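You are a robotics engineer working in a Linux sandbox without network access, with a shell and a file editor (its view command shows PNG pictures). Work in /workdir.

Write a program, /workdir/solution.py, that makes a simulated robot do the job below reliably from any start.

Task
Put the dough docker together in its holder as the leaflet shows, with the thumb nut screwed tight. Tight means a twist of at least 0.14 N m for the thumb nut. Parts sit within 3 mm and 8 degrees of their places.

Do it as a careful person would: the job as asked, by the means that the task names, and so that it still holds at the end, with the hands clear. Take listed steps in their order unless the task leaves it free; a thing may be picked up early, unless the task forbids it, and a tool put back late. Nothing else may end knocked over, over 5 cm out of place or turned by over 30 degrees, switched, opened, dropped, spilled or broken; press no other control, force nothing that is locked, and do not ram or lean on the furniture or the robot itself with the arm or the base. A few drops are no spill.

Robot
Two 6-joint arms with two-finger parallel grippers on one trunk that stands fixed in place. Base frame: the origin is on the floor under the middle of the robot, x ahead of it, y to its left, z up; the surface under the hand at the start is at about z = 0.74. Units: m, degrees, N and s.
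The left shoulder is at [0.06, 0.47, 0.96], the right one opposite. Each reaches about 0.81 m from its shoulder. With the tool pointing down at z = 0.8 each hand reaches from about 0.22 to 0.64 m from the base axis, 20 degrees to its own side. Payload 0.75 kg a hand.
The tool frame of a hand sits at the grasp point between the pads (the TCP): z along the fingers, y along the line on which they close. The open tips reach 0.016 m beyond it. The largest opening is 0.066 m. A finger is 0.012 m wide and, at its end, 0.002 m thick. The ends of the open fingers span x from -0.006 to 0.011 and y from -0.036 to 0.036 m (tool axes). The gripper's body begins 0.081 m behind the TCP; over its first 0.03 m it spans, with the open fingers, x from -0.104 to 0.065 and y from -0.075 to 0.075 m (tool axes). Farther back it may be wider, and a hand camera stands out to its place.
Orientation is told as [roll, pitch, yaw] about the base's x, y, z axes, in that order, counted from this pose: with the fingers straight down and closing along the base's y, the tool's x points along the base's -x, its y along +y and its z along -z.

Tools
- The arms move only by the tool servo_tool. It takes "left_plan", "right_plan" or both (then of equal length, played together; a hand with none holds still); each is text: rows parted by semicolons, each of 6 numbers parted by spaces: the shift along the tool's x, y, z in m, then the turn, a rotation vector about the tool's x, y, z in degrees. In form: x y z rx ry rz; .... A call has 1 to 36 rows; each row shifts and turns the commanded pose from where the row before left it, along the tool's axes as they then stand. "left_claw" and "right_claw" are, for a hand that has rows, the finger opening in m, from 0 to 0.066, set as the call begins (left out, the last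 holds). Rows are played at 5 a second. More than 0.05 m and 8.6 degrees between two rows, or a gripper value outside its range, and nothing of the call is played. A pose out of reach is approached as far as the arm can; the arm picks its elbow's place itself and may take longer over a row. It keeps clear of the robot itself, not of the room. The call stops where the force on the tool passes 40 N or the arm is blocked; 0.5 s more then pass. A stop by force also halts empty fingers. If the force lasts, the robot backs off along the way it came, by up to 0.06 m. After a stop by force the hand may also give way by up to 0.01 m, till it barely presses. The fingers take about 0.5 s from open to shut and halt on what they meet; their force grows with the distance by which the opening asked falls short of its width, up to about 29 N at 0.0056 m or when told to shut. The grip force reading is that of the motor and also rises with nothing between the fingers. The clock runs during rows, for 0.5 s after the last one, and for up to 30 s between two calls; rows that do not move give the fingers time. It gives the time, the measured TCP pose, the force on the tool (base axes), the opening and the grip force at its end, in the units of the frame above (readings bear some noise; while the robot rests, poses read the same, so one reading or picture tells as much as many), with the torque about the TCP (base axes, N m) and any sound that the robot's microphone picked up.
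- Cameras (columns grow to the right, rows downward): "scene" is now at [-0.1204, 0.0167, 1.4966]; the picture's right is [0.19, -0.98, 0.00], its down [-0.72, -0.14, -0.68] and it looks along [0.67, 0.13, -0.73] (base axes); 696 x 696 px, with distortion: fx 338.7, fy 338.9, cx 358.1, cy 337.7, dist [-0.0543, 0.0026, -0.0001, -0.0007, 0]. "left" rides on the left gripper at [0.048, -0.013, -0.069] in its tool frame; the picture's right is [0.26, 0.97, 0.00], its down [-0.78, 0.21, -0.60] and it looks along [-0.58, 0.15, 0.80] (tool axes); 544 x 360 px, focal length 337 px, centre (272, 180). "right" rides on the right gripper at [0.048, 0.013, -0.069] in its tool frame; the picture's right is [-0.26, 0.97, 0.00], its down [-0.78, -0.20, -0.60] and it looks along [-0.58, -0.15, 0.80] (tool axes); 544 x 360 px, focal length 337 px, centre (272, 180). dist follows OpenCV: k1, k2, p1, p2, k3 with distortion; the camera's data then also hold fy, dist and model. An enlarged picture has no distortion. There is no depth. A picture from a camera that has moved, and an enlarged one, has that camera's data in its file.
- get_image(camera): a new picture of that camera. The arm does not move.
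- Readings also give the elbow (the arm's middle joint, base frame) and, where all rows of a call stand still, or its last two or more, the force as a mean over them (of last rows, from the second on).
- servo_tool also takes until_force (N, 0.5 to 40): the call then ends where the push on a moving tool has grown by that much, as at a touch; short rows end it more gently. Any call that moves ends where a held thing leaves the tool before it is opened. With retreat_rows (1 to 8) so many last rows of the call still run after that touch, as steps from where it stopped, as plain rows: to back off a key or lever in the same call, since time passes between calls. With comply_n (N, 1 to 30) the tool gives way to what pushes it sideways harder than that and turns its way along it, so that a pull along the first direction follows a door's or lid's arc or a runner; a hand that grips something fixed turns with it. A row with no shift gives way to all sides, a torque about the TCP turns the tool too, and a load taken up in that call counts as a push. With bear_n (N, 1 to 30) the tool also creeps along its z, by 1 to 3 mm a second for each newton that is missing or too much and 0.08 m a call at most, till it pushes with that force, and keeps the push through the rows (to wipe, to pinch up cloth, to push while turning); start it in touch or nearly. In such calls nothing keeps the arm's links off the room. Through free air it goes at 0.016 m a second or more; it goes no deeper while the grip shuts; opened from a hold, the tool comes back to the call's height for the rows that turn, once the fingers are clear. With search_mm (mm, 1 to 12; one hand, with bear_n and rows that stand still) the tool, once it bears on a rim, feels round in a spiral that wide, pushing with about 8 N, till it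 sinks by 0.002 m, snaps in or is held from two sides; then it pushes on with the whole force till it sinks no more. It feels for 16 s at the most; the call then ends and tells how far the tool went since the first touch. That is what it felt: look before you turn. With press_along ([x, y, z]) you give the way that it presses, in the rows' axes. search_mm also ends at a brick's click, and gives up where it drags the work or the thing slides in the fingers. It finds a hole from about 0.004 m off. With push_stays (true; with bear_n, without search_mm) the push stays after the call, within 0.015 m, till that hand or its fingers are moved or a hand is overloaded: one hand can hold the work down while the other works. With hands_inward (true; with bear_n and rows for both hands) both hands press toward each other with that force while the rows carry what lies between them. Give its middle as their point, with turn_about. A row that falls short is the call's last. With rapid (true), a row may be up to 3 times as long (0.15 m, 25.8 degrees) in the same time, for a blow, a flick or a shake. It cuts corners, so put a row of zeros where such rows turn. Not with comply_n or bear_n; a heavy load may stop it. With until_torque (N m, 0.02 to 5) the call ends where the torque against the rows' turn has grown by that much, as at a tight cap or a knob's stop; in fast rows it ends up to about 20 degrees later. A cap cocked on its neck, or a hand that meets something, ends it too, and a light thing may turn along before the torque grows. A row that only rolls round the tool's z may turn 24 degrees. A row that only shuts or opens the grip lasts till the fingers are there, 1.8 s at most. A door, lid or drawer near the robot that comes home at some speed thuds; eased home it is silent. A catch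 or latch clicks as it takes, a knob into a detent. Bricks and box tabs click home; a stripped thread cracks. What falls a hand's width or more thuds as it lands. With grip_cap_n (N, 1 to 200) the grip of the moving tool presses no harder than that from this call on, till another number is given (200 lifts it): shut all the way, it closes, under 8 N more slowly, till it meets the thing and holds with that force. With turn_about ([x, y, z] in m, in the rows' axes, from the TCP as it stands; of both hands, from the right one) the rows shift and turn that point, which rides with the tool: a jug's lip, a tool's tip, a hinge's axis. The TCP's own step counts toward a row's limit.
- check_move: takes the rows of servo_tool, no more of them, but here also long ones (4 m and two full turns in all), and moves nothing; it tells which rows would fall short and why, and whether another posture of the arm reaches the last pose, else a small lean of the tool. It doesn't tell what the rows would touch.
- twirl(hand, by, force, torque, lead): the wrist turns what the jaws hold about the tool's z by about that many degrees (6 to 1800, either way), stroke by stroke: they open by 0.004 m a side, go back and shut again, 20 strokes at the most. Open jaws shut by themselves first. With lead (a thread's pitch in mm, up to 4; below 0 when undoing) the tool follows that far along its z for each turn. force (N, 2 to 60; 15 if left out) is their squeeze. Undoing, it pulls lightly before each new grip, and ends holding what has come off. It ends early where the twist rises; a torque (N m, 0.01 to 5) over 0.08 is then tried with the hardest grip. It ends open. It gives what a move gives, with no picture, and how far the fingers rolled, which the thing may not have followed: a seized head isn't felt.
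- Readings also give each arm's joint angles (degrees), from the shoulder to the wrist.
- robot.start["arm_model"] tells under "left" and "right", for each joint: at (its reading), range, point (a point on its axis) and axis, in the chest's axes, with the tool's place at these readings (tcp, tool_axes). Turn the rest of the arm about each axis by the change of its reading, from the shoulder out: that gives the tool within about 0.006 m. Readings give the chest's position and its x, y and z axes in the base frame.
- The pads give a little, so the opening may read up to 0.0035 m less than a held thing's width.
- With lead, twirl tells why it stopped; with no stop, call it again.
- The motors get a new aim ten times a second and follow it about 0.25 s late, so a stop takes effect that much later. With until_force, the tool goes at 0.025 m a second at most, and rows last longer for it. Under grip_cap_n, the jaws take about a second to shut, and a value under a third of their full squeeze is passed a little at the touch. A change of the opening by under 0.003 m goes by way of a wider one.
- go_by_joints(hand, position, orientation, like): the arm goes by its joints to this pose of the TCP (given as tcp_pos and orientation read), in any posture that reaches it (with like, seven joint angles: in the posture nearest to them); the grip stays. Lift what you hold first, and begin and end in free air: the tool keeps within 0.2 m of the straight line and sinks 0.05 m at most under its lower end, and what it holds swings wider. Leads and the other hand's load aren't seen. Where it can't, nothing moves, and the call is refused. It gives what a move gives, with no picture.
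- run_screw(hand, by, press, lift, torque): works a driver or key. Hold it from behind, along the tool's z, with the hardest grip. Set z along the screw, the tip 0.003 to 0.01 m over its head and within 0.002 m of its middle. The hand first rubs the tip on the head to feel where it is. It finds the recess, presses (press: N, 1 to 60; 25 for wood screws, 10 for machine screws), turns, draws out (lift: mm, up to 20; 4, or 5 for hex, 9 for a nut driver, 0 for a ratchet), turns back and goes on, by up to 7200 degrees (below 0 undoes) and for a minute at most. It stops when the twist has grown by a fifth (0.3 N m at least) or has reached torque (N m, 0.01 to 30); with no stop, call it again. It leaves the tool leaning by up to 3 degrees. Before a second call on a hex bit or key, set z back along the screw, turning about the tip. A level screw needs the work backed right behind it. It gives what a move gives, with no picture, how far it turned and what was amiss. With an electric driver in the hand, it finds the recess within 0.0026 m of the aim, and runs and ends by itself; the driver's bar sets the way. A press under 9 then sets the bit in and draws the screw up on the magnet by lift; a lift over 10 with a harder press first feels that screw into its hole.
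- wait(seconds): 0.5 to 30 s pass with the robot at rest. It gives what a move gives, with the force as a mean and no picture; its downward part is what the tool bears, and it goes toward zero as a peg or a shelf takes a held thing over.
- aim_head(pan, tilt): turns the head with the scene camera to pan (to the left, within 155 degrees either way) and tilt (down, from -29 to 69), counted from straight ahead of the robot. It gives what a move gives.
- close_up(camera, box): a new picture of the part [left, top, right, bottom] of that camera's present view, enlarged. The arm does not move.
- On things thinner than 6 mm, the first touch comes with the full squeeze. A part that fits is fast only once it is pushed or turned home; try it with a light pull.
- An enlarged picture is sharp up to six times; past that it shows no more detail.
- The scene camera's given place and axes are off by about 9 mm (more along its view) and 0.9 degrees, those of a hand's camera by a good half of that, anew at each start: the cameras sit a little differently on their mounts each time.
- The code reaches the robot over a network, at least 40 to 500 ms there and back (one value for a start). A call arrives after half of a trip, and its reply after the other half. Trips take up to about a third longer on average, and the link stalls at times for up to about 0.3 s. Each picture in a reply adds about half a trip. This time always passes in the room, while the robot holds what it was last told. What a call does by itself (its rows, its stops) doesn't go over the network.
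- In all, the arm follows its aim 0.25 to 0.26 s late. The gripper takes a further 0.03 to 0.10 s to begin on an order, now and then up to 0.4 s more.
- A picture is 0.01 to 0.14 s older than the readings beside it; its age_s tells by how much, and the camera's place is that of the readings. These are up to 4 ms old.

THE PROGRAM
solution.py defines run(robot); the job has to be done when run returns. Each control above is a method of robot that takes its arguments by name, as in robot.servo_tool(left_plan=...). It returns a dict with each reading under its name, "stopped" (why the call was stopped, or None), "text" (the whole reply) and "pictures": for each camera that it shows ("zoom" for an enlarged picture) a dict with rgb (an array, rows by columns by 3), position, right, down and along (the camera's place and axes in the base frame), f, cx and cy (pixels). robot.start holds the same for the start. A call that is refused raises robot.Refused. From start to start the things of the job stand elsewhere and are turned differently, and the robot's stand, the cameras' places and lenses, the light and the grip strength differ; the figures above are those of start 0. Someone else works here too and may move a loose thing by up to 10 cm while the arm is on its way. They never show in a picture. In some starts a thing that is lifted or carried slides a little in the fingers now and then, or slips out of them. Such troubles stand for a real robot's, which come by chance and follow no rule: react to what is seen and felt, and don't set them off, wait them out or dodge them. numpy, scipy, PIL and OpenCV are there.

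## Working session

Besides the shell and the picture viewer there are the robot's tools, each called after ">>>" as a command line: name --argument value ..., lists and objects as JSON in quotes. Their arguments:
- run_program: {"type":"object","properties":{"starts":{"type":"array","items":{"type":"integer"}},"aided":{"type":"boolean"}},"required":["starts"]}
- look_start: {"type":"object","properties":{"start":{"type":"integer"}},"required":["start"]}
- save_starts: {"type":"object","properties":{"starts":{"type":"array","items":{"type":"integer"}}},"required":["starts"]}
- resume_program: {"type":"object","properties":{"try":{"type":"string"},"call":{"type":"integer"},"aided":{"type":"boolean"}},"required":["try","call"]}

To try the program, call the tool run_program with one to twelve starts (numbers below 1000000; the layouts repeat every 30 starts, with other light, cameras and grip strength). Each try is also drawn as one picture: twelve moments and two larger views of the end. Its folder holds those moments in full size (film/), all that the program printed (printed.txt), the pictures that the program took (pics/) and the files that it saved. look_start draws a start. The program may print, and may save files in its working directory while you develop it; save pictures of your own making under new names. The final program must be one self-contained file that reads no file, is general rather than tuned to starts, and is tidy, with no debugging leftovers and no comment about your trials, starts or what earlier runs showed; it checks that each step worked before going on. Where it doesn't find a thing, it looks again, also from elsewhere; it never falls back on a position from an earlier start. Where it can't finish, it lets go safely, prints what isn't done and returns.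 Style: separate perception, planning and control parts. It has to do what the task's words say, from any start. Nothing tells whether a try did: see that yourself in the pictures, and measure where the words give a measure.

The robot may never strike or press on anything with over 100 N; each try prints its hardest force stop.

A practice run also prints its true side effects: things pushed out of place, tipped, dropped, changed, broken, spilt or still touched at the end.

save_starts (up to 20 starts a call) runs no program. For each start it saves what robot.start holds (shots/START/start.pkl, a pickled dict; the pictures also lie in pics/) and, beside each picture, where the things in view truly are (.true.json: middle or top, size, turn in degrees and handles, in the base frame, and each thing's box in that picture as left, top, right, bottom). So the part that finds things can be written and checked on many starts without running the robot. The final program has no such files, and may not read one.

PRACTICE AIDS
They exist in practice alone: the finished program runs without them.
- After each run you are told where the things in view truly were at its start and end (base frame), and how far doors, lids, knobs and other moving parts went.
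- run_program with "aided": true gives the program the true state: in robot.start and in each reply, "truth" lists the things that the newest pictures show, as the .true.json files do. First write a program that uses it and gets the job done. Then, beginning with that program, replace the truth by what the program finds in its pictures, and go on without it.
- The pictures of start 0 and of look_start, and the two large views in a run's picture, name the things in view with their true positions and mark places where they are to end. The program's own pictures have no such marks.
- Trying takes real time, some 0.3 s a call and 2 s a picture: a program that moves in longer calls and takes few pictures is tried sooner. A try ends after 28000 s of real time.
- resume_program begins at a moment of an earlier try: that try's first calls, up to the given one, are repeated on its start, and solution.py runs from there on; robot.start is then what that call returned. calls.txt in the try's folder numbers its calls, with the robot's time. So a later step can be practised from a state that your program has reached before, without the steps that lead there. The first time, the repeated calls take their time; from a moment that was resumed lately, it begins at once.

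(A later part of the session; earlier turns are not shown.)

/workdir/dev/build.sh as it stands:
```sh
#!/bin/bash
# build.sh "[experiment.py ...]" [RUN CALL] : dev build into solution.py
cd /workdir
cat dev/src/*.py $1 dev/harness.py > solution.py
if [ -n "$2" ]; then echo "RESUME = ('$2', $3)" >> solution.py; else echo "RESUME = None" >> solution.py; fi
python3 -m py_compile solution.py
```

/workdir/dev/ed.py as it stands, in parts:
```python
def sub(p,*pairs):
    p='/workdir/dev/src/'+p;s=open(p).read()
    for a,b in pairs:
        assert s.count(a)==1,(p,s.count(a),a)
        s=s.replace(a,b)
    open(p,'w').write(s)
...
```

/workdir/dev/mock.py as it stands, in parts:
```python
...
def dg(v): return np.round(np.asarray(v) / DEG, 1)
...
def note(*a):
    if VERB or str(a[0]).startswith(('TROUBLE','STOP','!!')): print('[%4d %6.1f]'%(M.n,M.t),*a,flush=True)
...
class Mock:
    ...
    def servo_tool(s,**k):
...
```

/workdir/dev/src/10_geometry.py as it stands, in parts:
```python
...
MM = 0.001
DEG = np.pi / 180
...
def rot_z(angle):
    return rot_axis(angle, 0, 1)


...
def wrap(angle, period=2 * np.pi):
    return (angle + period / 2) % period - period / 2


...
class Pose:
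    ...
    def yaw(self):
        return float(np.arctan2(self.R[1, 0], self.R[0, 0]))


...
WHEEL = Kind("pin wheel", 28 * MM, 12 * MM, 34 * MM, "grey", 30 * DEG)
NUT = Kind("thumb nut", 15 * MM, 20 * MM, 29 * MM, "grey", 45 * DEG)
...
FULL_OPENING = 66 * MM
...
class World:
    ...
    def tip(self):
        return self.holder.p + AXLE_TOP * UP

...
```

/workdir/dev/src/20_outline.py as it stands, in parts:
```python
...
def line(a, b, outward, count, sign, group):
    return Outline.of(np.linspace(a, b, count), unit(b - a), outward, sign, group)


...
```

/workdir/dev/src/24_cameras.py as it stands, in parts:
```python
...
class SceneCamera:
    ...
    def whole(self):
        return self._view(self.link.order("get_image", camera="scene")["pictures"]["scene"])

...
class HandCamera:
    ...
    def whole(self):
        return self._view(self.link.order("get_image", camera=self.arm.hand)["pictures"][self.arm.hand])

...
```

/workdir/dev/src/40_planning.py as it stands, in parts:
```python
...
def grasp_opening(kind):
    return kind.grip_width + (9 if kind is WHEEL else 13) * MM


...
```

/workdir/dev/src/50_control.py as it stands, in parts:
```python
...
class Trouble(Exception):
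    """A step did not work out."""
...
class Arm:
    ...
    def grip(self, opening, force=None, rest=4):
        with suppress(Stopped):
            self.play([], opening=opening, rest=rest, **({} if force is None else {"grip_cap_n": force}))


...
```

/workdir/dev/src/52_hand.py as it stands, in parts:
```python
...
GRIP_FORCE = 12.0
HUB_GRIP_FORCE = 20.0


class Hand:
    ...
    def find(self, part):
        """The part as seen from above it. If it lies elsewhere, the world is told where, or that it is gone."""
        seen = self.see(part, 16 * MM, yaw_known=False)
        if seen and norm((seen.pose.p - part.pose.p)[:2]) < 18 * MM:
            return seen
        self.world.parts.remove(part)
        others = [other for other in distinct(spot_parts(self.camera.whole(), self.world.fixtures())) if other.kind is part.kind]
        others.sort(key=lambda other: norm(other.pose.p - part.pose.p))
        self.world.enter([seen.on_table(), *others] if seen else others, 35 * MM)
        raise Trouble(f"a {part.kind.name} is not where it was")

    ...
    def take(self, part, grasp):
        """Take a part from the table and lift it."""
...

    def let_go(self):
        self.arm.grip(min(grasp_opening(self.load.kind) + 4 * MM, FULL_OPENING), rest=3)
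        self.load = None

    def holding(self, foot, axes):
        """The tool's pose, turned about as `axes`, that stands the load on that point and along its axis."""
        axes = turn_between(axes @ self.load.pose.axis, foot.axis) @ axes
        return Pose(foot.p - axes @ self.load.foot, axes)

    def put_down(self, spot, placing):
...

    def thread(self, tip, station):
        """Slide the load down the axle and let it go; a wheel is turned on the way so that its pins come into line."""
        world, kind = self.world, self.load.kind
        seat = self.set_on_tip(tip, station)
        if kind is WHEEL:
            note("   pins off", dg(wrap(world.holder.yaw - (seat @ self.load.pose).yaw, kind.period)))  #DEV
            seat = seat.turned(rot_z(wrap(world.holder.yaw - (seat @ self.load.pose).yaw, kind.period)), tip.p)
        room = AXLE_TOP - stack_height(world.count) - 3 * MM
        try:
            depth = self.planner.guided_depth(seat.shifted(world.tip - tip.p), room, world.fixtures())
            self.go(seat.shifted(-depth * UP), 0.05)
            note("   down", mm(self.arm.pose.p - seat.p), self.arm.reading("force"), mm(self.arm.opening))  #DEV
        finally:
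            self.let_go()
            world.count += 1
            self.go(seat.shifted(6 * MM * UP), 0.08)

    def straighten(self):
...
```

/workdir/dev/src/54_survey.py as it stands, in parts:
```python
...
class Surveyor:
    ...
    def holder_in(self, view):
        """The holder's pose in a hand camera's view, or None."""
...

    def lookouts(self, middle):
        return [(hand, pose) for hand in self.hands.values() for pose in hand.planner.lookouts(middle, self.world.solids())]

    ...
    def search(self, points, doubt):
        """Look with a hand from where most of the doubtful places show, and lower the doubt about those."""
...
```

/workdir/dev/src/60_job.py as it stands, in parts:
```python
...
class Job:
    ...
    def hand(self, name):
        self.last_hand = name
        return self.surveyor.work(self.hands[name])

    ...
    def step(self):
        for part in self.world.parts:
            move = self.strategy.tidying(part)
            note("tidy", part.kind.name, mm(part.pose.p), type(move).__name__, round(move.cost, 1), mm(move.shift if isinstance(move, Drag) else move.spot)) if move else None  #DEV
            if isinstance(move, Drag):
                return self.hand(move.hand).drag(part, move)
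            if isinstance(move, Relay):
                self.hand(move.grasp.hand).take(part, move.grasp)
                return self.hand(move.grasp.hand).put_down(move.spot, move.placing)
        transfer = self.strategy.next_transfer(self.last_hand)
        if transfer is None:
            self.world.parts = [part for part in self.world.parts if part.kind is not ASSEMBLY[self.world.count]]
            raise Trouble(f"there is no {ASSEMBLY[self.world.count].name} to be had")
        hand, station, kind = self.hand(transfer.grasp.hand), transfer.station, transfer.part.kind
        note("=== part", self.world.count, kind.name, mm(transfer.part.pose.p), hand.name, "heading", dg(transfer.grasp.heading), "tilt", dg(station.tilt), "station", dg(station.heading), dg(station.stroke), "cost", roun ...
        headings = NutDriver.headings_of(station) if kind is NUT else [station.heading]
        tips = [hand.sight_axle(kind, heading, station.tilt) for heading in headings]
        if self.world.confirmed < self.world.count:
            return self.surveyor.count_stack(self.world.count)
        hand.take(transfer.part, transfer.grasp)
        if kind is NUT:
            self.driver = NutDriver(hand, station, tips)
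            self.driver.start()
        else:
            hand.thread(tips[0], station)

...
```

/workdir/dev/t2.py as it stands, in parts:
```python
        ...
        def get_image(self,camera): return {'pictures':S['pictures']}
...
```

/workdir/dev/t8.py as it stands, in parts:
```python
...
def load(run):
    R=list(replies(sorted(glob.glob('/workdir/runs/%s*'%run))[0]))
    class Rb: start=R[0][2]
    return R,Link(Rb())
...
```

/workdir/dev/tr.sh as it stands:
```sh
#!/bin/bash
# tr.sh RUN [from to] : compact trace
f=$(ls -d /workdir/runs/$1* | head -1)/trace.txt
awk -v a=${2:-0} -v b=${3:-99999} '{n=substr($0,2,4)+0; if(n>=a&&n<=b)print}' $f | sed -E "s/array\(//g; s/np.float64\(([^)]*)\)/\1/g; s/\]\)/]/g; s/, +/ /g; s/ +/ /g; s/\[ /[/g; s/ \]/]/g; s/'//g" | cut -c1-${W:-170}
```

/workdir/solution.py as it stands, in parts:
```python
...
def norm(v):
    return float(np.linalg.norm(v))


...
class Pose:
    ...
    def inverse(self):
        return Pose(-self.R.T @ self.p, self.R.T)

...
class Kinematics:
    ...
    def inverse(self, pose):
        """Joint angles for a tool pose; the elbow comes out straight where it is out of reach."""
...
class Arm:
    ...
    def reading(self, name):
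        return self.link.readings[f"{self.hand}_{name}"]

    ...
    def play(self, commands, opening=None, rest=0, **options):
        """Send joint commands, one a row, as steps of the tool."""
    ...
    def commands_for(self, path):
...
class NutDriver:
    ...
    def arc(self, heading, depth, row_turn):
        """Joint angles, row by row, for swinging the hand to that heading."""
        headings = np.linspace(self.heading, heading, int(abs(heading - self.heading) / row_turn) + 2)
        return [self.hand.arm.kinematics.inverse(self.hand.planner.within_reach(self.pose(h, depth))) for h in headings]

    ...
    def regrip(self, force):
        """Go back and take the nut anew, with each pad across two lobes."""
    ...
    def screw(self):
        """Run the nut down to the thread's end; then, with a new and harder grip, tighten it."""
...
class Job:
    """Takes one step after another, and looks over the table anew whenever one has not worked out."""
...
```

```bash
cd /workdir; cat > dev/x40.py <<'E'
import numpy as np
from scipy.spatial.transform import Rotation
def run(robot):
    s = robot.start
    h = "left" if s["left_width"] < 0.05 else "right"
    def top(r):
        c = [t for t in r.get("truth") or [] if t["name"] == "pin wheel" and t["centre"][2] > 0.78]
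        t = max(c, key=lambda t: t["centre"][2]) if c else None
        return t and (np.round(t["centre"], 4).tolist(), (t["yaw"] + 15) % 30 - 15, t["tilt"])
    def say(r): print(top(r), r[h + "_tcp_pos"], r[h + "_width"])
    say(s)
    R = Rotation.from_euler("xyz", s[h + "_orientation"], degrees=True).as_matrix() @ np.diag([-1, 1, -1])
    r = s
    for _ in range(4):
        c = np.array(top(r)[0]); d = np.r_[np.round(c[0] / 0.05) * 0.05 - c[0], np.round((c[1] - 0.02) / 0.05) * 0.05 + 0.02 - c[1], 0]
        if np.linalg.norm(d) < 0.0012 or h == "right": break
        r = robot.servo_tool(**{h + "_plan": "%.4f %.4f %.4f 0 0 0;0 0 0 0 0 0" % tuple(R.T @ d)}); say(r)
    still = ";".join(["0 0 0 0 0 0"] * 2)
    r = robot.servo_tool(**{h + "_plan": still, h + "_claw": 0.0, "grip_cap_n": 1}); say(r)
    r = robot.servo_tool(**{h + "_plan": still, h + "_claw": r[h + "_width"] + 0.0006}); say(r)
    r = robot.servo_tool(**{h + "_plan": still, h + "_claw": 0.046}); say(r)
    r = robot.get_image(camera=h)
E
cp dev/x40.py solution.py
```

```text
(no output)
```

>>> resume_program --try "025_start67" --call 200 --aided true

```text
start 67: the program ran to its end; ended at 390 s after 7 calls; force stops 0; side effects: none; picture: runs/039_start67/film.png
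truly, at the start (base frame, m): end bush middle [0.367, -0.193, 0.745], turned 121.0 degrees; pin wheel middle [0.326, 0.091, 0.746], turned 96.0 degrees; wheel spacer middle [0.379, -0.07, 0.745], turned -89.0 degrees; pin wheel middle [0.358, 0.189, 0.746], turned -37.0 degrees; wheel spacer middle [0.307, -0.196, 0.745], turned 20.0 degrees; pin wheel middle [0.536, 0.171, 0.746], turned 0.0 degrees; wheel spacer middle [0.564, -0.057, 0.745], turned -173.0 degrees; pin wheel middle [0.274, -0.011, 0.746], turned -143.0 degrees; wheel spacer middle [0.514, -0.215, 0.745], turned 150.0 degrees; pin wheel middle [0.334, 0.282, 0.746], turned 3.0 degrees; wheel spacer middle [0.443, -0.221, 0.745], turned -127.0 degrees; pin wheel middle [0.523, -0.136, 0.746], turned -106.0 degrees; end bush middle [0.234, -0.257, 0.745], turned -91.0 degrees; thumb nut middle [0.353, -0.249, 0.75], turned 24.0 degrees; docker frame middle [0.45, -0.076, 0.842], turned -90.0 degrees; tomato dip middle [0.39, 0.405, 0.755], turned -90.0 degrees
truly, at the end (base frame, m): end bush middle [0.367, -0.193, 0.745], turned 121.0 degrees; pin wheel middle [0.45, 0.02, 0.795], turned 60.0 degrees; pin wheel middle [0.358, 0.189, 0.746], turned -37.0 degrees; pin wheel middle [0.536, 0.171, 0.746], turned 0.0 degrees; wheel spacer middle [0.564, -0.057, 0.745], turned -173.0 degrees; pin wheel middle [0.45, 0.02, 0.817], turned 180.0 degrees; wheel spacer middle [0.514, -0.215, 0.745], turned 150.0 degrees; pin wheel middle [0.451, 0.019, 0.839], turned -128.0 degrees; wheel spacer middle [0.443, -0.221, 0.745], turned -127.0 degrees; pin wheel middle [0.523, -0.136, 0.746], turned -106.0 degrees; thumb nut middle [0.353, -0.249, 0.75], turned 24.0 degrees; docker frame middle [0.451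, -0.076, 0.842], turned -90.0 degrees; dough docker leaflet middle [0.758, 0.021, 0.873], turned -86.0 degrees; heart batter mould middle [0.337, -0.53, 0.759], turned -82.0 degrees; rosette board middle [0.45, -0.73, 0.754], turned -90.0 degrees; clover batter mould middle [0.51, -0.53, 0.759], turned -76.0 degrees
([0.447, 0.02, 0.873], -3.0, 1) [0.4476, 0.0264, 0.8944] 0.0322
([0.447, 0.02, 0.87], -3.0, 1) [0.4477, 0.0269, 0.8912] 0.0322
([0.447, 0.02, 0.866], -3.0, 1) [0.4485, 0.0268, 0.8874] 0.0322
([0.45, 0.02, 0.865], -3.0, 0) [0.4516, 0.0269, 0.8869] 0.0322
([0.452, 0.021, 0.865], -3.0, 0) [0.4525, 0.027, 0.887] 0.0326
([0.451, 0.019, 0.839], -8.0, 1) [0.453, 0.027, 0.8872] 0.0328
([0.451, 0.019, 0.839], -8.0, 1) [0.4523, 0.0271, 0.8872] 0.0457
```

>>> resume_program --try "025_start68" --call 150 --aided true

```text
start 68: the program ran to its end; ended at 275 s after 4 calls; force stops 0; side effects: none; picture: runs/040_start68/film.png
truly, at the start (base frame, m): end bush middle [0.278, -0.26, 0.745], turned -67.0 degrees; pin wheel middle [0.491, -0.105, 0.746], turned -169.0 degrees; wheel spacer middle [0.335, -0.215, 0.745], turned -30.0 degrees; pin wheel middle [0.326, 0.236, 0.746], turned -151.0 degrees; wheel spacer middle [0.468, -0.194, 0.745], turned -6.0 degrees; pin wheel middle [0.283, -0.102, 0.746], turned 4.0 degrees; wheel spacer middle [0.615, -0.285, 0.745], turned 124.0 degrees; pin wheel middle [0.368, 0.055, 0.746], turned -118.0 degrees; wheel spacer middle [0.467, -0.032, 0.745], turned -62.0 degrees; pin wheel middle [0.476, 0.074, 0.746], turned -151.0 degrees; wheel spacer middle [0.525, -0.288, 0.745], turned 131.0 degrees; pin wheel middle [0.42, 0.232, 0.746], turned 32.0 degrees; end bush middle [0.441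, -0.273, 0.745], turned -129.0 degrees; thumb nut middle [0.471, -0.378, 0.75], turned -39.0 degrees; docker frame middle [0.4, -0.126, 0.842], turned -90.0 degrees; flower batter mould middle [0.375, -0.49, 0.759], turned -110.0 degrees
truly, at the end (base frame, m): pin wheel middle [0.401, -0.03, 0.817], turned 149.0 degrees; wheel spacer middle [0.335, -0.215, 0.745], turned -30.0 degrees; pin wheel middle [0.326, 0.236, 0.746], turned -151.0 degrees; pin wheel middle [0.401, -0.029, 0.795], turned -179.0 degrees; pin wheel middle [0.368, 0.055, 0.746], turned -118.0 degrees; wheel spacer middle [0.373, 0.129, 0.745], turned -104.0 degrees; pin wheel middle [0.476, 0.074, 0.746], turned -151.0 degrees; wheel spacer middle [0.525, -0.288, 0.745], turned 131.0 degrees; pin wheel middle [0.42, 0.232, 0.746], turned 32.0 degrees; end bush middle [0.441, -0.273, 0.745], turned -129.0 degrees; thumb nut middle [0.471, -0.378, 0.75], turned -39.0 degrees; docker frame middle [0.401, -0.126, 0.842], turned -90.0 degrees; dough docker leaflet middle [0.667, 0.023, 0.873], turned -90.0 degrees; pizza box middle [0.356, 0.56, 0.741], turned -90.0 degrees; pizza box left side middle [0.356, 0.677, 0.741], turned to 0.0 degrees (shut 90.0, open 0.0); pizza box front wall middle [0.26, 0.56, 0.741], turned to -0.0 degrees (shut 90.0, open 0.0)
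truly, parts that move: pizza box left side turns from 90 (shut) to 0 (open) degrees: 0 at the start, 0 to 0 on the way, 0 at the end; pizza box front wall turns from 90 (shut) to 0 (open) degrees: -0 at the start, -0 to -0 on the way, -0 at the end
([0.402, -0.03, 0.871], -2.0, 1) [0.3966, -0.0268, 0.8886] 0.0321
([0.401, -0.03, 0.869], -2.0, 1) [0.396, -0.0277, 0.8861] 0.0326
([0.401, -0.03, 0.817], -1.0, 1) [0.3959, -0.0273, 0.8857] 0.0337
([0.401, -0.03, 0.817], -1.0, 1) [0.3959, -0.0274, 0.8855] 0.0458
```

>>> resume_program --try "025_start72" --call 155 --aided true

```text
start 72: the program ran to its end; ended at 344 s after 4 calls; force stops 0; side effects: none; picture: runs/041_start72/film.png
truly, at the start (base frame, m): end bush middle [0.573, -0.126, 0.745], turned -110.0 degrees; pin wheel middle [0.311, -0.218, 0.746], turned -174.0 degrees; wheel spacer middle [0.315, 0.025, 0.745], turned 131.0 degrees; pin wheel middle [0.291, 0.315, 0.746], turned 110.0 degrees; wheel spacer middle [0.387, 0.186, 0.745], turned -81.0 degrees; pin wheel middle [0.558, 0.018, 0.746], turned -21.0 degrees; wheel spacer middle [0.436, 0.268, 0.745], turned -8.0 degrees; pin wheel middle [0.433, 0.105, 0.746], turned 155.0 degrees; pin wheel middle [0.575, 0.14, 0.746], turned 77.0 degrees; wheel spacer middle [0.36, -0.056, 0.745], turned -71.0 degrees; pin wheel middle [0.658, 0.233, 0.746], turned 143.0 degrees; end bush middle [0.449, -0.222, 0.745], turned -78.0 degrees; thumb nut middle [0.266, -0.314, 0.75], turned -13.0 degrees; docker frame middle [0.45, -0.076, 0.842], turned -90.0 degrees; tomato dip middle [0.39, 0.405, 0.755], turned -90.0 degrees
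truly, at the end (base frame, m): pin wheel middle [0.45, 0.02, 0.795], turned 2.0 degrees; wheel spacer middle [0.315, 0.025, 0.745], turned 131.0 degrees; pin wheel middle [0.291, 0.315, 0.746], turned 110.0 degrees; wheel spacer middle [0.387, 0.186, 0.745], turned -81.0 degrees; pin wheel middle [0.538, 0.041, 0.746], turned 3.0 degrees; wheel spacer middle [0.436, 0.268, 0.745], turned -8.0 degrees; pin wheel middle [0.433, 0.105, 0.746], turned 155.0 degrees; pin wheel middle [0.575, 0.14, 0.746], turned 77.0 degrees; wheel spacer middle [0.36, -0.056, 0.745], turned -71.0 degrees; pin wheel middle [0.658, 0.233, 0.746], turned 143.0 degrees; end bush middle [0.449, -0.222, 0.745], turned -78.0 degrees; thumb nut middle [0.335, -0.142, 0.75], turned 62.0 degrees; docker frame middle [0.45, -0.077, 0.842], turned -90.0 degrees; dough docker leaflet middle [0.739, -0.037, 0.873], turned -91.0 degrees; pizza box front wall middle [0.31, 0.61, 0.741], turned to -0.0 degrees (shut 90.0, open 0.0); pizza box middle [0.406, 0.61, 0.741], turned -90.0 degrees
truly, parts that move: pizza box front wall turns from 90 (shut) to 0 (open) degrees: -0 at the start, -0 to -0 on the way, -0 at the end
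([0.451, 0.019, 0.871], 2.0, 2) [0.4479, 0.0185, 0.8892] 0.0321
([0.451, 0.019, 0.869], 2.0, 1) [0.4478, 0.0184, 0.8871] 0.0326
([0.45, 0.02, 0.795], 2.0, 1) [0.4491, 0.0155, 0.884] 0.0318
([0.45, 0.02, 0.795], 2.0, 1) [0.4483, 0.0147, 0.8834] 0.0457
```

```bash
cd /workdir; W=140; export W; dev/tr.sh 025_start78 462 545 | grep -v "^\[[0-9]* [0-9.]*\] + " | grep -v "tip 0\.\|fit \|stack"
```

```text
[462 960.1] axle [397.7 69.1 937.] [0.3 3.3] q [-41.7 35.8 66.3 -23. 66. 65.6]
[465 963.7] axle [397. 69.3 935.6] [-0.4 2.6] q [-48.9 28.9 76.8 -3.2 49.4 7.8]
[468 967.5] axle [396.4 69.4 933.] [-0.5 1.9] q [-56.8 33.4 70.4 20.3 60.2 -54.8]
[471 971.2] axle [396.7 69.6 931.8] [-0.7 0.6] q [-59.5 47.2 48. 24.7 87.2 -96.1]
[474 979.8] miss [0.4 -0.8 -0.6] F [-1.8 3.8 1.3]
[476 981.6] miss [0.1 -0.3 -0.6] F [-1.2 2.7 1.8]
[477 984.0] grip thumb nut 29.7 11.2 [-1.6 3.1 1.8]
[481 991.1] true nut [0.398 0.07 0.97] -19.0 3 {}
[482 993.1] miss [-0.8 -1.1 -1.5] F [-0.5 0.7 0.1]
[483 994.3] miss [-1. 0.1 -3.2] F [-0.3 0.9 0.9]
[484 995.4] miss [0.2 0.3 -2.9] F [-3.2 4.4 -1.1]
[485 997.0] on tip [2.9 0.5 -1.3] [2.2 -4.5 10.1]
[487 998.7] true nut [0.396 0.068 0.965] -19.0 1 {}
[488 1000.7] miss [0.7 -0.6 1.8] F [3.5 -5.7 0.6]
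[489 1002.5] on tip [3. 0.1 -1.3] [1.5 -2.3 10.4]
[491 1004.3] true nut [0.396 0.069 0.965] -19.0 1 {}
[492 1005.9] miss [-1. 0. 0.5] F [3.2 -6.1 0.2]
[493 1007.0] miss [0.9 0. 1.2] F [2.7 -4.4 -0.3]
[494 1008.8] on tip [3.1 0.8 -1.5] [2.0 -2.8 10.0]
[495 1010.8] TROUBLE the thumb nut does not go on the axle
[499 1023.9] lower 6.0 [-0.9 0.4 5.2] [-0.2 0.1 1.0]
[500 1025.1] lower 3.5 [-0.1 0.8 3.3] [0.8 -0.2 0.3]
[501 1026.3] lower 1.0 [1.5 -1.1 3.] [-4.2 2.9 4.1]
[502 1027.5] lower -1.5 [2.2 -1.4 2.1] [1.7 1.0 12.0]
[507 1034.0] === part 13 thumb nut [333.7 212.3 750.] left heading 0.0 tilt 0.0 station 90.0 180.0 cost 0.1
[513 1042.2] axle [401. 69.5 934.5] [1.2 2.6] q [-49.7 48.1 42.9 0.1 89.2 40.1]
[516 1046.2] axle [401.4 68.7 934.3] [0.4 2.1] q [-49.5 48.2 42.5 0.3 89.3 -4.4]
[519 1049.9] axle [402.1 68.9 934.4] [0.2 1.] q [-49.5 48.3 42.7 -0.2 89.1 -49.3]
[522 1053.8] axle [402.6 69.4 934.4] [0.8 0.3] q [-49.4 48. 43.4 0.1 88.8 -94.2]
[525 1057.5] axle [402.8 69.8 934.2] [1.7 0.3] q [-49.3 47.8 43.3 -0.2 89.1 -139.4]
[528 1066.0] miss [0.6 2.3 -0.5] F [0.1 0.3 1.2]
[530 1067.8] miss [-0.7 -1.7 1.5] F [1.0 -1.1 2.1]
[531 1068.9] miss [-1.1 -0.3 -0.4] F [0.9 -0.7 0.3]
[532 1070.1] miss [-0.4 1.3 -0.6] F [-2.4 1.7 0.3]
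[534 1073.6] grip thumb nut 29.4 9.8 [-1.5 1.5 1.1]
[538 1081.0] true nut [0.403 0.072 0.968] -103.0 2 {}
[539 1083.1] miss [-0.8 1.3 -2.3] F [0.4 -0.8 1.9]
[540 1084.2] miss [-1.2 0.9 -5.3] F [-3.0 3.0 -1.0]
[541 1085.4] miss [-0.3 0.1 -4.6] F [-3.5 4.4 -0.6]
[543 1088.1] on tip [0.3 0.3 -2.7] [3.7 -3.9 3.2]
[544 1090.4] turn -29.9 F [5.2 -5.5 0.0] T [0.01 -0.02 0.02] w 29.4 lag [-0.1 -2.4 0.2 0.2 -0.2 0.4]
[545 1092.8] turn -48.3 F [5.5 -5.5 3.1] T [0.0 0.04 0.02] w 29.4 lag [0. -2.3 -0.1 0.1 0.1 0.3]
```

```bash
cd /workdir; for d in runs/025_*; do echo -n "$d: "; grep "  turn " $d/trace.txt | tail -4 | sed -E 's/.*T \[[^,]*, [^,]*, ([^]]*)\].*/\1/' | tr '\n' ' '; grep -c "nut depth" $d/trace.txt; done; grep -n "period\|yaws" dev/src/*.py | grep -v DEV | cut -c1-150 | head -30
```

```text
runs/025_start60: 0.21 0.23 0.12 0.29 12
runs/025_start61: 0.09 -0.04 0.24 0.29 13
runs/025_start63: -0.03 -0.08 0.19 0.3 25
runs/025_start65: 0.28 0.24 0.28 0.47 16
runs/025_start66: -0.01 0.07 0.27 0.32 13
runs/025_start67: 0.1 0.01 0.17 0.29 24
runs/025_start68: 0.19 0.2 0.24 0.29 16
runs/025_start69: 0.26 0.26 0.24 0.49 17
runs/025_start72: 0.03 0.17 0.15 0.29 24
runs/025_start73: 0.27 0.27 0.25 0.3 25
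runs/025_start76: 0.19 0.22 0.21 0.31 25
runs/025_start78: 0.24 0.23 0.28 0.34 12
dev/src/10_geometry.py:71:def wrap(angle, period=2 * np.pi):
dev/src/10_geometry.py:72:    return (angle + period / 2) % period - period / 2
dev/src/10_geometry.py:194:    period: float = 0.0
dev/src/10_geometry.py:197:    def yaws(self):
dev/src/10_geometry.py:199:        return np.unique(np.arange(6) / 6 * self.period)
dev/src/22_shapes.py:50:    for out in radial(np.arange(12) * WHEEL.period):
dev/src/24_cameras.py:100:        yaws = [0] if yaw_known else kind.yaws
dev/src/24_cameras.py:101:        guesses = [Pose(guess.p + k * doubt * ray, guess.R @ rot_z(yaw)) for k in (0, -0.6, 0.6) for yaw in yaws]
dev/src/26_survey.py:62:            return [[Pose(place, rot_z(yaw)) for yaw in kind.yaws] for place, _ in peaks]
dev/src/26_survey.py:109:    guesses = [Pose(top - kind.height / 2 * UP, rot_z(yaw)) for yaw in kind.yaws]
dev/src/40_planning.py:191:        cost += (wrap(headings - wheel.pose.yaw - WHEEL.period / 2, WHEEL.period) / (4 * DEG)) ** 2 + np.abs(headings - gra
dev/src/42_strategy.py:35:        headings = self.world.holder.yaw + (np.arange(12) + 0.5) * kind.period if kind is WHEEL else planner.HEADINGS
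dev/src/52_hand.py:292:            seat = seat.turned(rot_z(wrap(world.holder.yaw - (seat @ self.load.pose).yaw, kind.period)), tip.p)
dev/src/53_nut.py:88:        self.yaw += wrap(seen.pose.yaw - self.yaw, NUT.period)
dev/src/53_nut.py:95:        heading = last - (last - self.yaw - NUT.period / 2) % NUT.period
```

```bash
cd /workdir; cat > dev/twists.py <<'E'
import sys,glob,re,numpy as np
def nums(s): return [float(x) for x in re.findall(r'-?\d+\.?\d*',s.replace('np.float64',''))]
for d in sorted(glob.glob('/workdir/runs/%s*'%sys.argv[1])):
    R=[];tilt=None
    for l in open(d+'/trace.txt'):
        t=l[14:].strip()
        if 'part 13' in t: tilt=re.search(r'tilt (\S+)',t).group(1)
        if t.startswith('turn'): R.append(nums(t))
    R=np.array(R); c=np.cumsum(-R[:,0]); free=R[c<c[-1]-60]
    print(d[-7:],'tilt',tilt,'turns %.2f'%(c[-1]/360),'free Tz p50 %.2f p90 %.2f max %.2f'%tuple(np.percentile(free[:,6],[50,90,100])),'| last:',' '.join('%.1f/%.2f'%(-r[0],r[6]) for r in R[-6:]))
E
python3 dev/twists.py 025
```

```text
start60 tilt -20.0 turns 5.96 free Tz p50 0.05 p90 0.08 max 0.11 | last: 11.4/0.13 11.6/0.25 0.0/0.21 0.0/0.23 -0.1/0.12 2.5/0.29
start61 tilt -30.0 turns 5.95 free Tz p50 0.07 p90 0.10 max 0.14 | last: 5.4/0.12 11.6/0.25 -0.1/0.09 -0.2/-0.04 0.1/0.24 2.4/0.29
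start63 tilt -30.0 turns 6.06 free Tz p50 0.06 p90 0.09 max 0.14 | last: 6.1/0.17 11.4/0.26 -0.2/-0.03 -0.1/-0.08 -0.0/0.19 2.6/0.30
start65 tilt -15.0 turns 6.04 free Tz p50 0.05 p90 0.08 max 0.10 | last: 2.2/0.23 3.0/0.27 2.7/0.28 3.1/0.24 3.1/0.28 2.1/0.47
start66 tilt 15.0 turns 6.06 free Tz p50 0.05 p90 0.08 max 0.12 | last: 11.1/0.24 -0.0/0.01 -0.1/-0.01 0.1/0.07 1.8/0.27 2.9/0.32
start67 tilt -30.0 turns 6.19 free Tz p50 0.05 p90 0.08 max 0.12 | last: 3.3/0.20 2.9/0.15 3.3/0.10 3.2/0.01 2.7/0.17 2.5/0.29
start68 tilt -15.0 turns 5.95 free Tz p50 0.05 p90 0.07 max 0.08 | last: -0.0/-0.01 -0.0/-0.07 2.2/0.19 2.8/0.20 2.5/0.24 3.1/0.29
start69 tilt -20.0 turns 6.16 free Tz p50 0.05 p90 0.07 max 0.10 | last: 2.2/0.08 3.0/0.03 2.4/0.26 3.0/0.26 2.9/0.24 2.3/0.49
start72 tilt -25.0 turns 5.98 free Tz p50 0.05 p90 0.08 max 0.11 | last: 11.5/0.05 11.0/0.22 0.1/0.03 0.1/0.17 0.0/0.15 2.1/0.29
start73 tilt -30.0 turns 5.84 free Tz p50 0.05 p90 0.10 max 0.12 | last: 2.6/0.21 2.9/0.26 3.1/0.27 2.6/0.27 2.9/0.25 2.8/0.30
start76 tilt -30.0 turns 6.26 free Tz p50 0.06 p90 0.09 max 0.12 | last: 3.0/0.06 2.3/0.15 3.1/0.19 2.7/0.22 2.6/0.21 2.8/0.31
start78 tilt 0.0 turns 6.05 free Tz p50 0.04 p90 0.07 max 0.10 | last: 0.2/-0.04 2.2/0.21 2.8/0.24 2.8/0.23 3.2/0.28 2.5/0.34
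```

```bash
cd /workdir; cp -r dev/src dev/src_025; cat > /tmp/e.py <<'E'
exec(open('/workdir/dev/ed.py').read())
sub('52_hand.py',
("""    def let_go(self):
        self.arm.grip(min(grasp_opening(self.load.kind) + 4 * MM, FULL_OPENING), rest=3)
        self.load = None
""","""    def let_go(self):
        self.arm.grip(min(grasp_opening(self.load.kind) + 4 * MM, FULL_OPENING), GRIP_FORCE, rest=3)
        self.load = None

    def let_slip(self):
        \"\"\"Ease the grip till the load slips out, as fingers that spring open would set it spinning.\"\"\"
        self.arm.grip(0, LIGHTEST_GRIP, rest=2)
        self.arm.grip(self.arm.opening + 0.6 * MM, rest=2)
"""),
("HUB_GRIP_FORCE = 20.0\n","HUB_GRIP_FORCE = 20.0\nLIGHTEST_GRIP = 1.0\n"),
("""    def thread(self, tip, station):
        \"\"\"Slide the load down the axle and let it go; a wheel is turned on the way so that its pins come into line.\"\"\"""",
"""    def thread(self, tip, station, yaw):
        \"\"\"Slide the load down the axle and let it go; a wheel is turned on the way so that a pin has that yaw.\"\"\""""),
("""dg(wrap(world.holder.yaw - (seat @ self.load.pose).yaw, kind.period)))  #DEV""","""dg(wrap(yaw - (seat @ self.load.pose).yaw, kind.period)))  #DEV"""),
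("""rot_z(wrap(world.holder.yaw - (seat @ self.load.pose).yaw, kind.period)), tip.p)""","""rot_z(wrap(yaw - (seat @ self.load.pose).yaw, kind.period)), tip.p)"""),
("""mm(self.arm.opening))  #DEV
        finally:
            self.let_go()
            world.count += 1""","""mm(self.arm.opening))  #DEV
            if kind is WHEEL:
                self.let_slip()
        finally:
            self.let_go()
            world.count += 1"""),
)
sub('54_survey.py',
("""    def lookouts(self, middle):""","""    def holder_yaw(self, hand):
        \"\"\"The holder's yaw as the readings of a hand have it where it now stands.\"\"\"
        holder, seen = self.world.holder, self.holder_in(hand.camera.whole())
        note("   holder yaw", seen and dg(wrap(seen.yaw - holder.yaw)))  #DEV
        return seen.yaw if seen and abs(wrap(seen.yaw - holder.yaw)) < 8 * DEG else holder.yaw

    def lookouts(self, middle):"""))
sub('60_job.py',
("""        hand.take(transfer.part, transfer.grasp)
        if kind is NUT:""","""        yaw = self.surveyor.holder_yaw(hand) if kind is WHEEL else None
        hand.take(transfer.part, transfer.grasp)
        if kind is NUT:"""),
("hand.thread(tips[0], station)","hand.thread(tips[0], station, yaw)"))
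sub('52_hand.py',('''raise Trouble(f"a {part.kind.name} is not where it was")''','''raise Trouble(f"the {part.kind.name} is not where it was")'''))
E
cat dev/ed.py; python3 /tmp/e.py; sed -n 80,150p dev/src/26_survey.py; grep -n "def holder_shape" -A32 dev/src/22_shapes.py
```

```text
def sub(p,*pairs):
    p='/workdir/dev/src/'+p;s=open(p).read()
    for a,b in pairs:
        assert s.count(a)==1,(p,s.count(a),a)
        s=s.replace(a,b)
    open(p,'w').write(s)
def between(p,a,b,new):
    """replace from the start of a up to (not including) b; b=None: to the end"""
    p='/workdir/dev/src/'+p;s=open(p).read();assert s.count(a)==1,(p,s.count(a),a)
    i=s.index(a);j=len(s) if b is None else s.index(b,i+1)
    open(p,'w').write(s[:i]+new+s[j:])
    return [Pose(vec(*place[:2], TABLE_Z), rot_z(yaw + half)) @ Pose(-79.5 * MM * EX)
            for _, place, yaw in sorted(found, key=lambda item: -item[0])[:4] for half in (0, np.pi)]


def fit_holder(view, guesses, doubt, tilt_doubt):
    def fitter(pose):
        return fit_outline([view], holder_shape, "shade", pose, [doubt] * 3 + [tilt_doubt, tilt_doubt, 0.1],
                           vec(8, 5, 3, 2, 1.5) * MM, hidden=behind_fingers, tolerance=0.8 * MM)
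    return best_fit(slide_outline(view, holder_shape, "shade", guesses, doubt, 1.5 * MM, behind_fingers), fitter)


def fit_leaflet(view, holder):
    """The leaflet stands behind the holder and faces the robot."""
    def fitter(pose):
        return fit_outline([view], leaflet_shape, "grey", pose, (0.05, 0.05, 0.005, 0.01, 0.03, 0.1),
                           vec(15, 10, 6, 4) * MM, tolerance=2 * MM)
    guesses = [Pose(holder.p + vec(0.22, aside, 0), rot_z(yaw * DEG)) for aside in (-0.15, 0, 0.15) for yaw in range(-15, 16, 5)]
    return best_fit(slide_outline(view, leaflet_shape, "grey", guesses, 0.1, 4 * MM, faint=4), fitter, 0.92)


def shows_on_axle(view, holder, count):
    """Whether a view from the side shows the last of so many parts at its place."""
    kind, top = ASSEMBLY[count - 1], holder.p + stack_height(count) * UP
    shape, hidden = part_shape(kind), behind(Solid.post(top, AXLE_RADIUS + MM, AXLE_TOP - stack_height(count)))

    def fitter(pose):
        return fit_outline([view], shape, kind.channel, pose, [4 * MM] * 3 + [0.02, 0.02, 0.15], vec(1.5, 1, 1) * MM,
                           hidden=hidden, tolerance=0.5 * MM)

    guesses = [Pose(top - kind.height / 2 * UP, rot_z(yaw)) for yaw in kind.yaws]
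    fit = best_fit(slide_outline(view, shape, kind.channel, guesses, 6 * MM, 0.6 * MM, hidden), fitter, 0.8, 4)
    note("   on axle", count, round(fit.support, 2))  #DEV
    show("stack", view, shape, fit.pose, hidden, "%.2f" % fit.support)  #DEV
    return fit.support > 0.55


def on_table(view, pose, height=0.0):
    """The upright pose that lies on the same line of sight, so high above the table."""
    ray = pose.p - view.pose.p
    return Pose(view.pose.p + ray * (TABLE_Z + height - view.pose.p[2]) / ray[2], rot_z(pose.yaw))


def spot_parts(view, solids):
    """The parts that a view shows on the table where the solids do not hide them, each with its fit's support."""
    chart, spotted = Chart(view, MM, 8 * MM), []
    for kind in KINDS:
        shape = part_shape(kind)

        def fitter(pose):
            return fit_outline([view], shape, kind.channel, pose, vec(6 * MM, 6 * MM, 8 * MM, 0.04, 0.04, 0.15),
                               vec(2, 1.5, 1, 1) * MM, hidden=behind_fingers, tolerance=0.5 * MM)

        for guesses in chart.candidates(kind):
            if not in_sight(view, guesses[0].p[None], solids)[0]:
                continue
            guesses = [on_table(view, guess, kind.height / 2) for guess in guesses]
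            fit = best_fit(slide_outline(view, shape, kind.channel, guesses, 8 * MM, 0.7 * MM, behind_fingers), fitter, 0.8, 3)
            if fit.support > RECOGNISED:
                spotted.append((fit.support, Part(kind, on_table(view, fit.pose, kind.height / 2))))
    return spotted


def distinct(spotted):
    """The parts, the best seen first, without those that were spotted twice."""
    parts = []
    for _, part in sorted(spotted, key=lambda item: -item[0]):
        if all(norm(part.pose.p - other.pose.p) > 18 * MM for other in parts):
            parts.append(part)
    return parts
95:def holder_shape(eye):
96-    """The holder's plate with its screws, and the frame in it; the origin is on the table under the axle."""
97-    edges = [box_edges(vec(-35, -35, 0.5) * MM, vec(196, 35, 10) * MM, eye, 5 * MM, "plate"),
98-             rod_sides(vec(95, 0, 111) * MM, vec(152, 0, 111) * MM, 12.5 * MM, 12.5 * MM, eye, 16, -1, "handle"),
99-             rod_sides(vec(0, 0, 120) * MM, vec(0, 0, 180) * MM, AXLE_RADIUS, AXLE_RADIUS, eye, 10, 0, "axle")]
100-    for u, v in itertools.product((-24.5, 187.5), (-27, 27)):
101-        screw = circle(3.3 * MM, 12.5 * MM, 10, 1, "screws")
102-        screw.points = screw.points + vec(u, v, 0) * MM
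103-        edges.append(screw)
104-    return Outline.joined(edges)
105-
106-
107-def leaflet_shape(eye):
108-    """The sheet's edges; the origin lies in the middle of its foot, with x pointing away from the robot."""
109-    side, rise = LEAFLET_WIDTH / 2 * EY, LEAFLET_HEIGHT * rot_y(LEAFLET_LEAN)[:, 2]
110-    foot = 3 * MM * UP
111-    return Outline.joined([line(foot - 0.95 * side, foot + 0.95 * side, -rise, 40, 1, "foot"),
112-                           line(foot + rise - 0.95 * side, foot + rise + 0.95 * side, rise, 40, 1, "top")] +
113-                          [line(foot + s + 0.05 * rise, foot + s + 0.95 * rise, s, 30, 1, "sides") for s in (side, -side)])
114-
115-
116-def part_shape(kind):
117-    return wheel_shape if kind is WHEEL else nut_shape if kind is NUT else ring_shape(kind)
```

```bash
cd /workdir; cat dev/load.py; ls runs/039_start67/pics runs/040_start68/pics | tail -8; cat dev/mock.py | head -90
```

```text
"""exec this: the present sources plus drawing helpers and the recorded sets"""
import sys,glob,pickle,os,time,json
exec(''.join(open(f).read() for f in sorted(glob.glob('/workdir/dev/src/*.py'))))
exec(open('/workdir/dev/drawing.py').read())
np.set_printoptions(precision=2, suppress=True, linewidth=200); cv2.setNumThreads(1)
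def mm(v): return np.round(np.asarray(v) / MM, 1)
def dg(v): return np.round(np.asarray(v) / DEG, 1)
def show(*a,**k): pass
def note(*a): pass
def mkview(d):
    v=View(dict(rgb=cv2.imdecode(d['rgb'],1),f=d['f'],cx=d['centre'][0],cy=d['centre'][1]),Pose(*d['pose']))
    v.tool=d['tool'] and Pose(*d['tool']);v.opening=d['opening'];return v
def sets(key,pat='*'):
    for f in sorted(glob.glob('/workdir/dev/sets/%s.pkl'%pat),key=lambda f:(f.split('_')[0],int(f.split('start')[1][:-4]))):
        for e in pickle.load(open(f,'rb'))[key]:
            e['run']=os.path.basename(f)[:-4];yield e
runs/039_start67/pics:
242_left.json
242_left.png

runs/040_start68/pics:
184_right.json
184_right.png
"""mock.py LAYOUTS [-v]: kinematic mock of the robot, perfect perception; finds logic errors, planning failures, tight clearances."""
import sys,glob,pickle,json,time
args=[a for a in sys.argv[1:] if not a.startswith('-')]; VERB='-v' in sys.argv
exec(''.join(open(f).read() for f in sorted(glob.glob('/workdir/dev/src/*.py'))))
np.set_printoptions(precision=4, suppress=True, linewidth=200); cv2.setNumThreads(1)
def mm(v): return np.round(np.asarray(v) / MM, 1)
def dg(v): return np.round(np.asarray(v) / DEG, 1)
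def show(*a,**k): pass
def note(*a):
    if VERB or str(a[0]).startswith(('TROUBLE','STOP','!!')): print('[%4d %6.1f]'%(M.n,M.t),*a,flush=True)
LEAF={0:(215,-13,-4),1:(210,49,1),2:(222,-15,0),3:(200,-52,1),4:(218,-43,1),5:(193,15,3),6:(215,11,0),7:(212,-5,5),8:(190,52,0),9:(207,-148,8),17:(215,-60,0)}
class Mock:
    class Refused(Exception): pass
    def __init__(s,k):
        s.start=S=pickle.load(open(f'/workdir/shots/{k}/start.pkl','rb'))
        T=json.load(open(f'/workdir/shots/{k}/pics/000_scene.true.json'))['things'];F=[t for t in T if t['name']=='docker frame'][0]['centre']
        H=Pose(vec(F[0],F[1]+.096,.74),rot_z(-90*DEG));l=LEAF.get(k,(205,0,0))
        s.W=World(H,Pose(H.p+vec(l[0],l[1],0)*MM,rot_z(l[2]*DEG)),[Part(kd,Pose(vec(*t['centre']),rot_z(t['yaw']*DEG))) for t in T for kd in KINDS if kd.name==t['name']])
        for kd in KINDS:
            while s.W.missing(kd)>0:
                p=Part(kd,Pose(H.p+vec(*np.random.uniform((-.15,-.25),(.1,.25)),kd.height/2)))
                if min(x.distance(p.pose.p.copy()) for x in s.W.solids())>kd.radius+.03: s.W.parts.append(p)
        s.r=dict(S);s.n=0;s.t=0;s.pics=0;s.K={h:Kinematics(S['arm_model'][h],vec(*S['chest position'])) for h in HANDS}
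        s.cmd={h:s.pose(h) for h in HANDS};s.q={h:s.K[h].inverse(s.cmd[h]) for h in HANDS};s.held={h:None for h in HANDS};s.stack=[];s.drag=None;s.worst=1;s.turns=0
    def pose(s,h): return Pose(vec(*s.r[h+'_tcp_pos']),Rotation.from_euler('xyz',s.r[h+'_orientation'],degrees=True).as_matrix()@TOOL_DOWN)
    def move(s,h):
        c=s.K[h].inverse(s.cmd[h]);old=s.pose(h)
        reach=norm((s.cmd[h].p-s.K[h].shoulder)[:2])
        f=vec(.17,-.2,.25,.2,.15,.2)*DEG;b=vec(-.17,-.3-4.45*reach,-.55,-.2,-.45,-.2)*DEG
        s.q[h]=np.clip(s.q[h],c-f,c-b);p=s.K[h].forward(s.q[h])
        if c[2]<3*DEG or c[1]>83*DEG or abs(c[5])>175*DEG or abs(c[3])>170*DEG: note('!! limit',h,dg(c))
        s.r[h+'_force']=[0,0,0]
        if s.held[h]:
            pen=TABLE_Z+s.held[h][0].kind.height/2-(p@s.held[h][1]).p[2]
            if pen>0: p=p.shifted(pen*UP);s.r[h+'_force']=[0,0,pen*1700]
        s.r[h+'_tcp_pos']=p.p.tolist();s.r[h+'_orientation']=Rotation.from_matrix(p.R@TOOL_DOWN).as_euler('xyz',degrees=True).tolist()
        if s.held[h]:
            part=s.held[h][0];part.pose=p@s.held[h][1]
            if part.kind is NUT and norm((part.pose.p-s.W.tip)[:2])<.003 and part.foot[2]<s.W.tip[2]:
                s.turns-=wrap((p@old.inverse()).yaw)/2/np.pi;part.pose=Pose(s.W.tip+(8.5-1.25*min(s.turns,6))*MM*UP,part.pose.R)
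        sp=hand_spheres(s.r[h+'_width']);pts=p.out(sp[:,:3])
        for part in s.W.parts:
            if s.held[h] and part is s.held[h][0]: continue
            for side in (1,-1):
              for e in (1,-1):
                c=FINGER_END+side*(FULL_OPENING/2+MM)*EY+e*4.9*MM*EX
                if norm((old.out(c)-part.pose.p)[:2])<(17 if part.kind is NUT else 3)*MM and old.out(c)[2]<part.pose.p[2]+part.kind.height/2-2*MM and s.r[h+'_width']>.06: part.pose=part.pose.shifted((p.out(c)-old.out(c))*vec(1,1,0))
        room=min((x.distance(pts)-sp[:,3]).min() for x in s.W.fixtures(max(len(s.stack)-1,0)))
        if room<0: note('!! hand in fixture',h,mm(room),mm(p.p))
        s.worst=min(s.worst,room)
    def reply(s):
        s.n+=1;s.t+=.3;return dict(s.r,time=s.t,stopped=None,text='',pictures={})
    def go_by_joints(s,hand,position,orientation,like=None):
        s.cmd[hand]=Pose(vec(*position),Rotation.from_euler('xyz',orientation,degrees=True).as_matrix()@TOOL_DOWN);s.move(hand);s.t+=1;return s.reply()
    def wait(s,seconds): s.t+=seconds;return s.reply()
    def servo_tool(s,**k):
        for h in HANDS:
            if h+'_plan' not in k: continue
            if h+'_claw' in k:
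                w=k[h+'_claw'];p=s.pose(h)
                if w<.01:
                    for part in s.W.parts+s.stack:
                        if norm(p.into(part.pose.p)-vec(.002,0,.011))<.012 and not s.held[h]: s.held[h]=(part,p.inverse()@part.pose)
                    w=s.held[h][0].kind.grip_width-.001 if s.held[h] else 0
                elif s.held[h]:
                    part=s.held[h][0];s.held[h]=None
                    if norm((part.pose.p-s.W.tip)[:2])<.002:
                        if part in s.W.parts: s.W.parts.remove(part);s.stack.append(part)
                        if part.kind is not NUT: part.pose=Pose(s.W.holder.p+(stack_height(len(s.stack))-part.kind.height/2)*UP,part.pose.R)
                    else:
                        note('put',mm(part.foot));part.pose=Pose(vec(*part.pose.p[:2],TABLE_Z+part.kind.height/2),rot_z(part.pose.yaw))
                s.r[h+'_width']=w
            rows=k[h+'_plan'].split(';');assert len(rows)<=36
            for row in rows:
                x=np.array(row.split(),float);assert norm(x[:3])<=.05 and norm(x[3:])<=8.6,x
                s.cmd[h]=s.cmd[h]@Pose(x[:3],turn(x[3:]*DEG));s.move(h);s.t+=.2
                s.r[h+'_torque']=[0,0,.35*(s.turns>6 and bool(s.held[h]))]
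            s.t+=.5
        return s.reply()
def _locate(self,kind,guess,doubt,yaw_known=True,hidden=None):
    M.pics+=1;M.t+=.4
    c=[p for p in M.W.parts+M.stack if p.kind is kind and norm(p.pose.p-guess.p)<doubt*1.3]
    if not c: return None
    p=min(c,key=lambda p:norm(p.pose.p-guess.p)).pose
    o=self.outlook(self.arm.pose);px=o.project(p.p)
    if not o.shows(px,kind.radius*o.scale(p.p)*.5): note('!! out of view',kind.name,px)
    return p
def _tip(self,guess,doubt,bare):
    M.pics+=1;M.t+=.4;o=self.outlook(self.arm.pose);px=o.project(M.W.tip)
    if not o.shows(px,20): note('!! tip out of view',px)
```

```bash
cd /workdir; sed -n 90,130p dev/mock.py; cat > /tmp/t.py <<'E'
exec(open('/workdir/dev/load.py').read())
from PIL import Image
ims=[]
for f,c in (('039_start67/pics/242_left',(.45,.02)),('040_start68/pics/184_right',(.4,-.03)),(glob.glob('/workdir/runs/041*/pics/*.png')[0][14:-4],(.45,.02))):
    j=json.load(open('/workdir/runs/'+f+'.json')); rgb=np.array(Image.open('/workdir/runs/'+f+'.png').convert('RGB'))
    ims.append(rgb); print(j.keys())
cv2.imwrite('/tmp/a.png',np.hstack(ims)[...,::-1])
E
python3 /tmp/t.py
```

```text
    if not o.shows(px,20): note('!! tip out of view',px)
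    return Pose(M.W.tip)
def _survey(self):
    first=self.world.holder is None
    self.work(None);w=self.world;w.holder,w.leaflet=M.W.holder,M.W.leaflet;self.work(None)
    if first: self.axle_by_hand();self.work(None)
    w.parts=[Part(p.kind,p.pose.shifted(np.random.normal(size=3)*vec(3,3,0)*MM)) for p in M.W.parts];M.t+=25;M.pics+=15
HandCamera.locate,HandCamera.locate_tip,HandCamera.calibrate,Surveyor.survey=_locate,_tip,lambda s:True,_survey
if __name__=='__main__':
  for k in map(int,args):
    np.random.seed(k);M=Mock(k);t0=time.time()
    try: run(M)
    except Trouble as e: print('FAILED',e)
    print(k,'stack',len(M.stack),'turns',round(M.turns,1),'calls',M.n,'pics',M.pics,'sim',round(M.t),'cpu',round(time.time()-t0),'least room',mm(M.worst),flush=True)
dict_keys(['position', 'right', 'down', 'along', 'f', 'cx', 'cy', 'age_s'])
dict_keys(['position', 'right', 'down', 'along', 'f', 'cx', 'cy', 'age_s'])
dict_keys(['position', 'right', 'down', 'along', 'f', 'cx', 'cy', 'age_s'])
```

View /tmp/a.png

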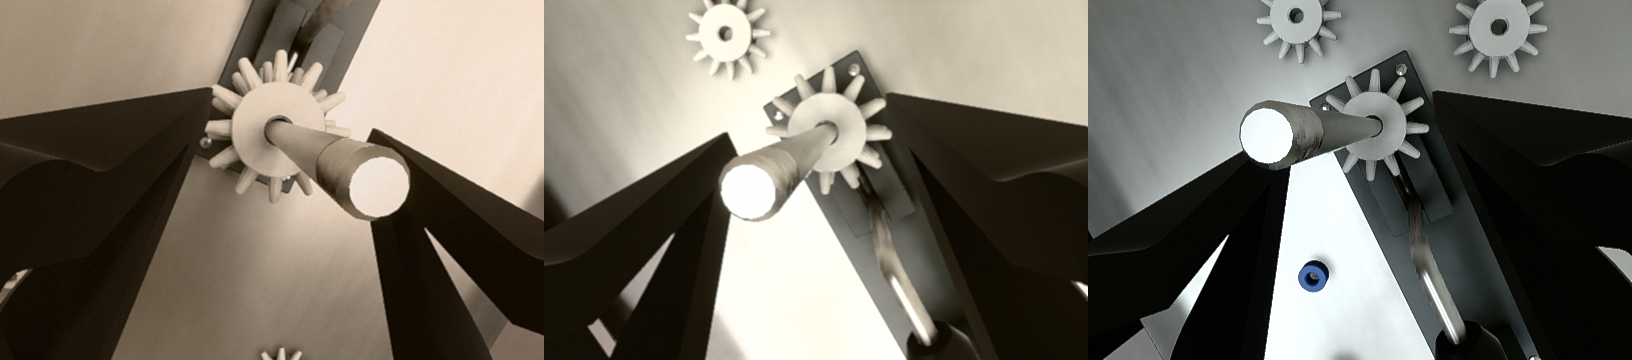

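```bash
cd /workdir; sed -i 's/^if __name__==.__main__.:/Surveyor.holder_yaw=lambda s,h:s.world.holder.yaw\n&/' dev/mock.py; cat > dev/x41.py <<'E'

_straighten = Job.straighten
def _undo_test(self):
    d, arm = self.driver, self.driver.hand.arm
    with suppress(Trouble):
        heading = d.heading
        d.OVERLAP = -35 * DEG
        d.regrip(24.0)
        commands = arm.commands_for(d.arc(d.heading + 16 * DEG, d.depth, 1.5 * DEG))
        for c in commands:
            before = arm.pose
            arm.play([c])
            note("   undo", dg((arm.pose @ before.inverse()).yaw), arm.reading("torque")[2])
        d.heading += 16 * DEG
        d.hand.let_go()
        d.OVERLAP = 12 * DEG
        d.screw()
    _straighten(self)
Job.straighten = _undo_test
E
timeout 300 python3 dev/mock.py 0 15 2>&1 | tail; dev/build.sh dev/x41.py; grep -n "^Job.straighten\|^_straighten" solution.py
```

```text
Done: the docker is put together and its thumb nut is tight.
0 stack 14 turns 6.0 calls 460 pics 130 sim 1071 cpu 17 least room 4.6
Done: the docker is put together and its thumb nut is tight.
15 stack 14 turns 6.0 calls 606 pics 152 sim 1387 cpu 19 least room 4.6
2472:_straighten = Job.straighten
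2489:Job.straighten = _undo_test
```

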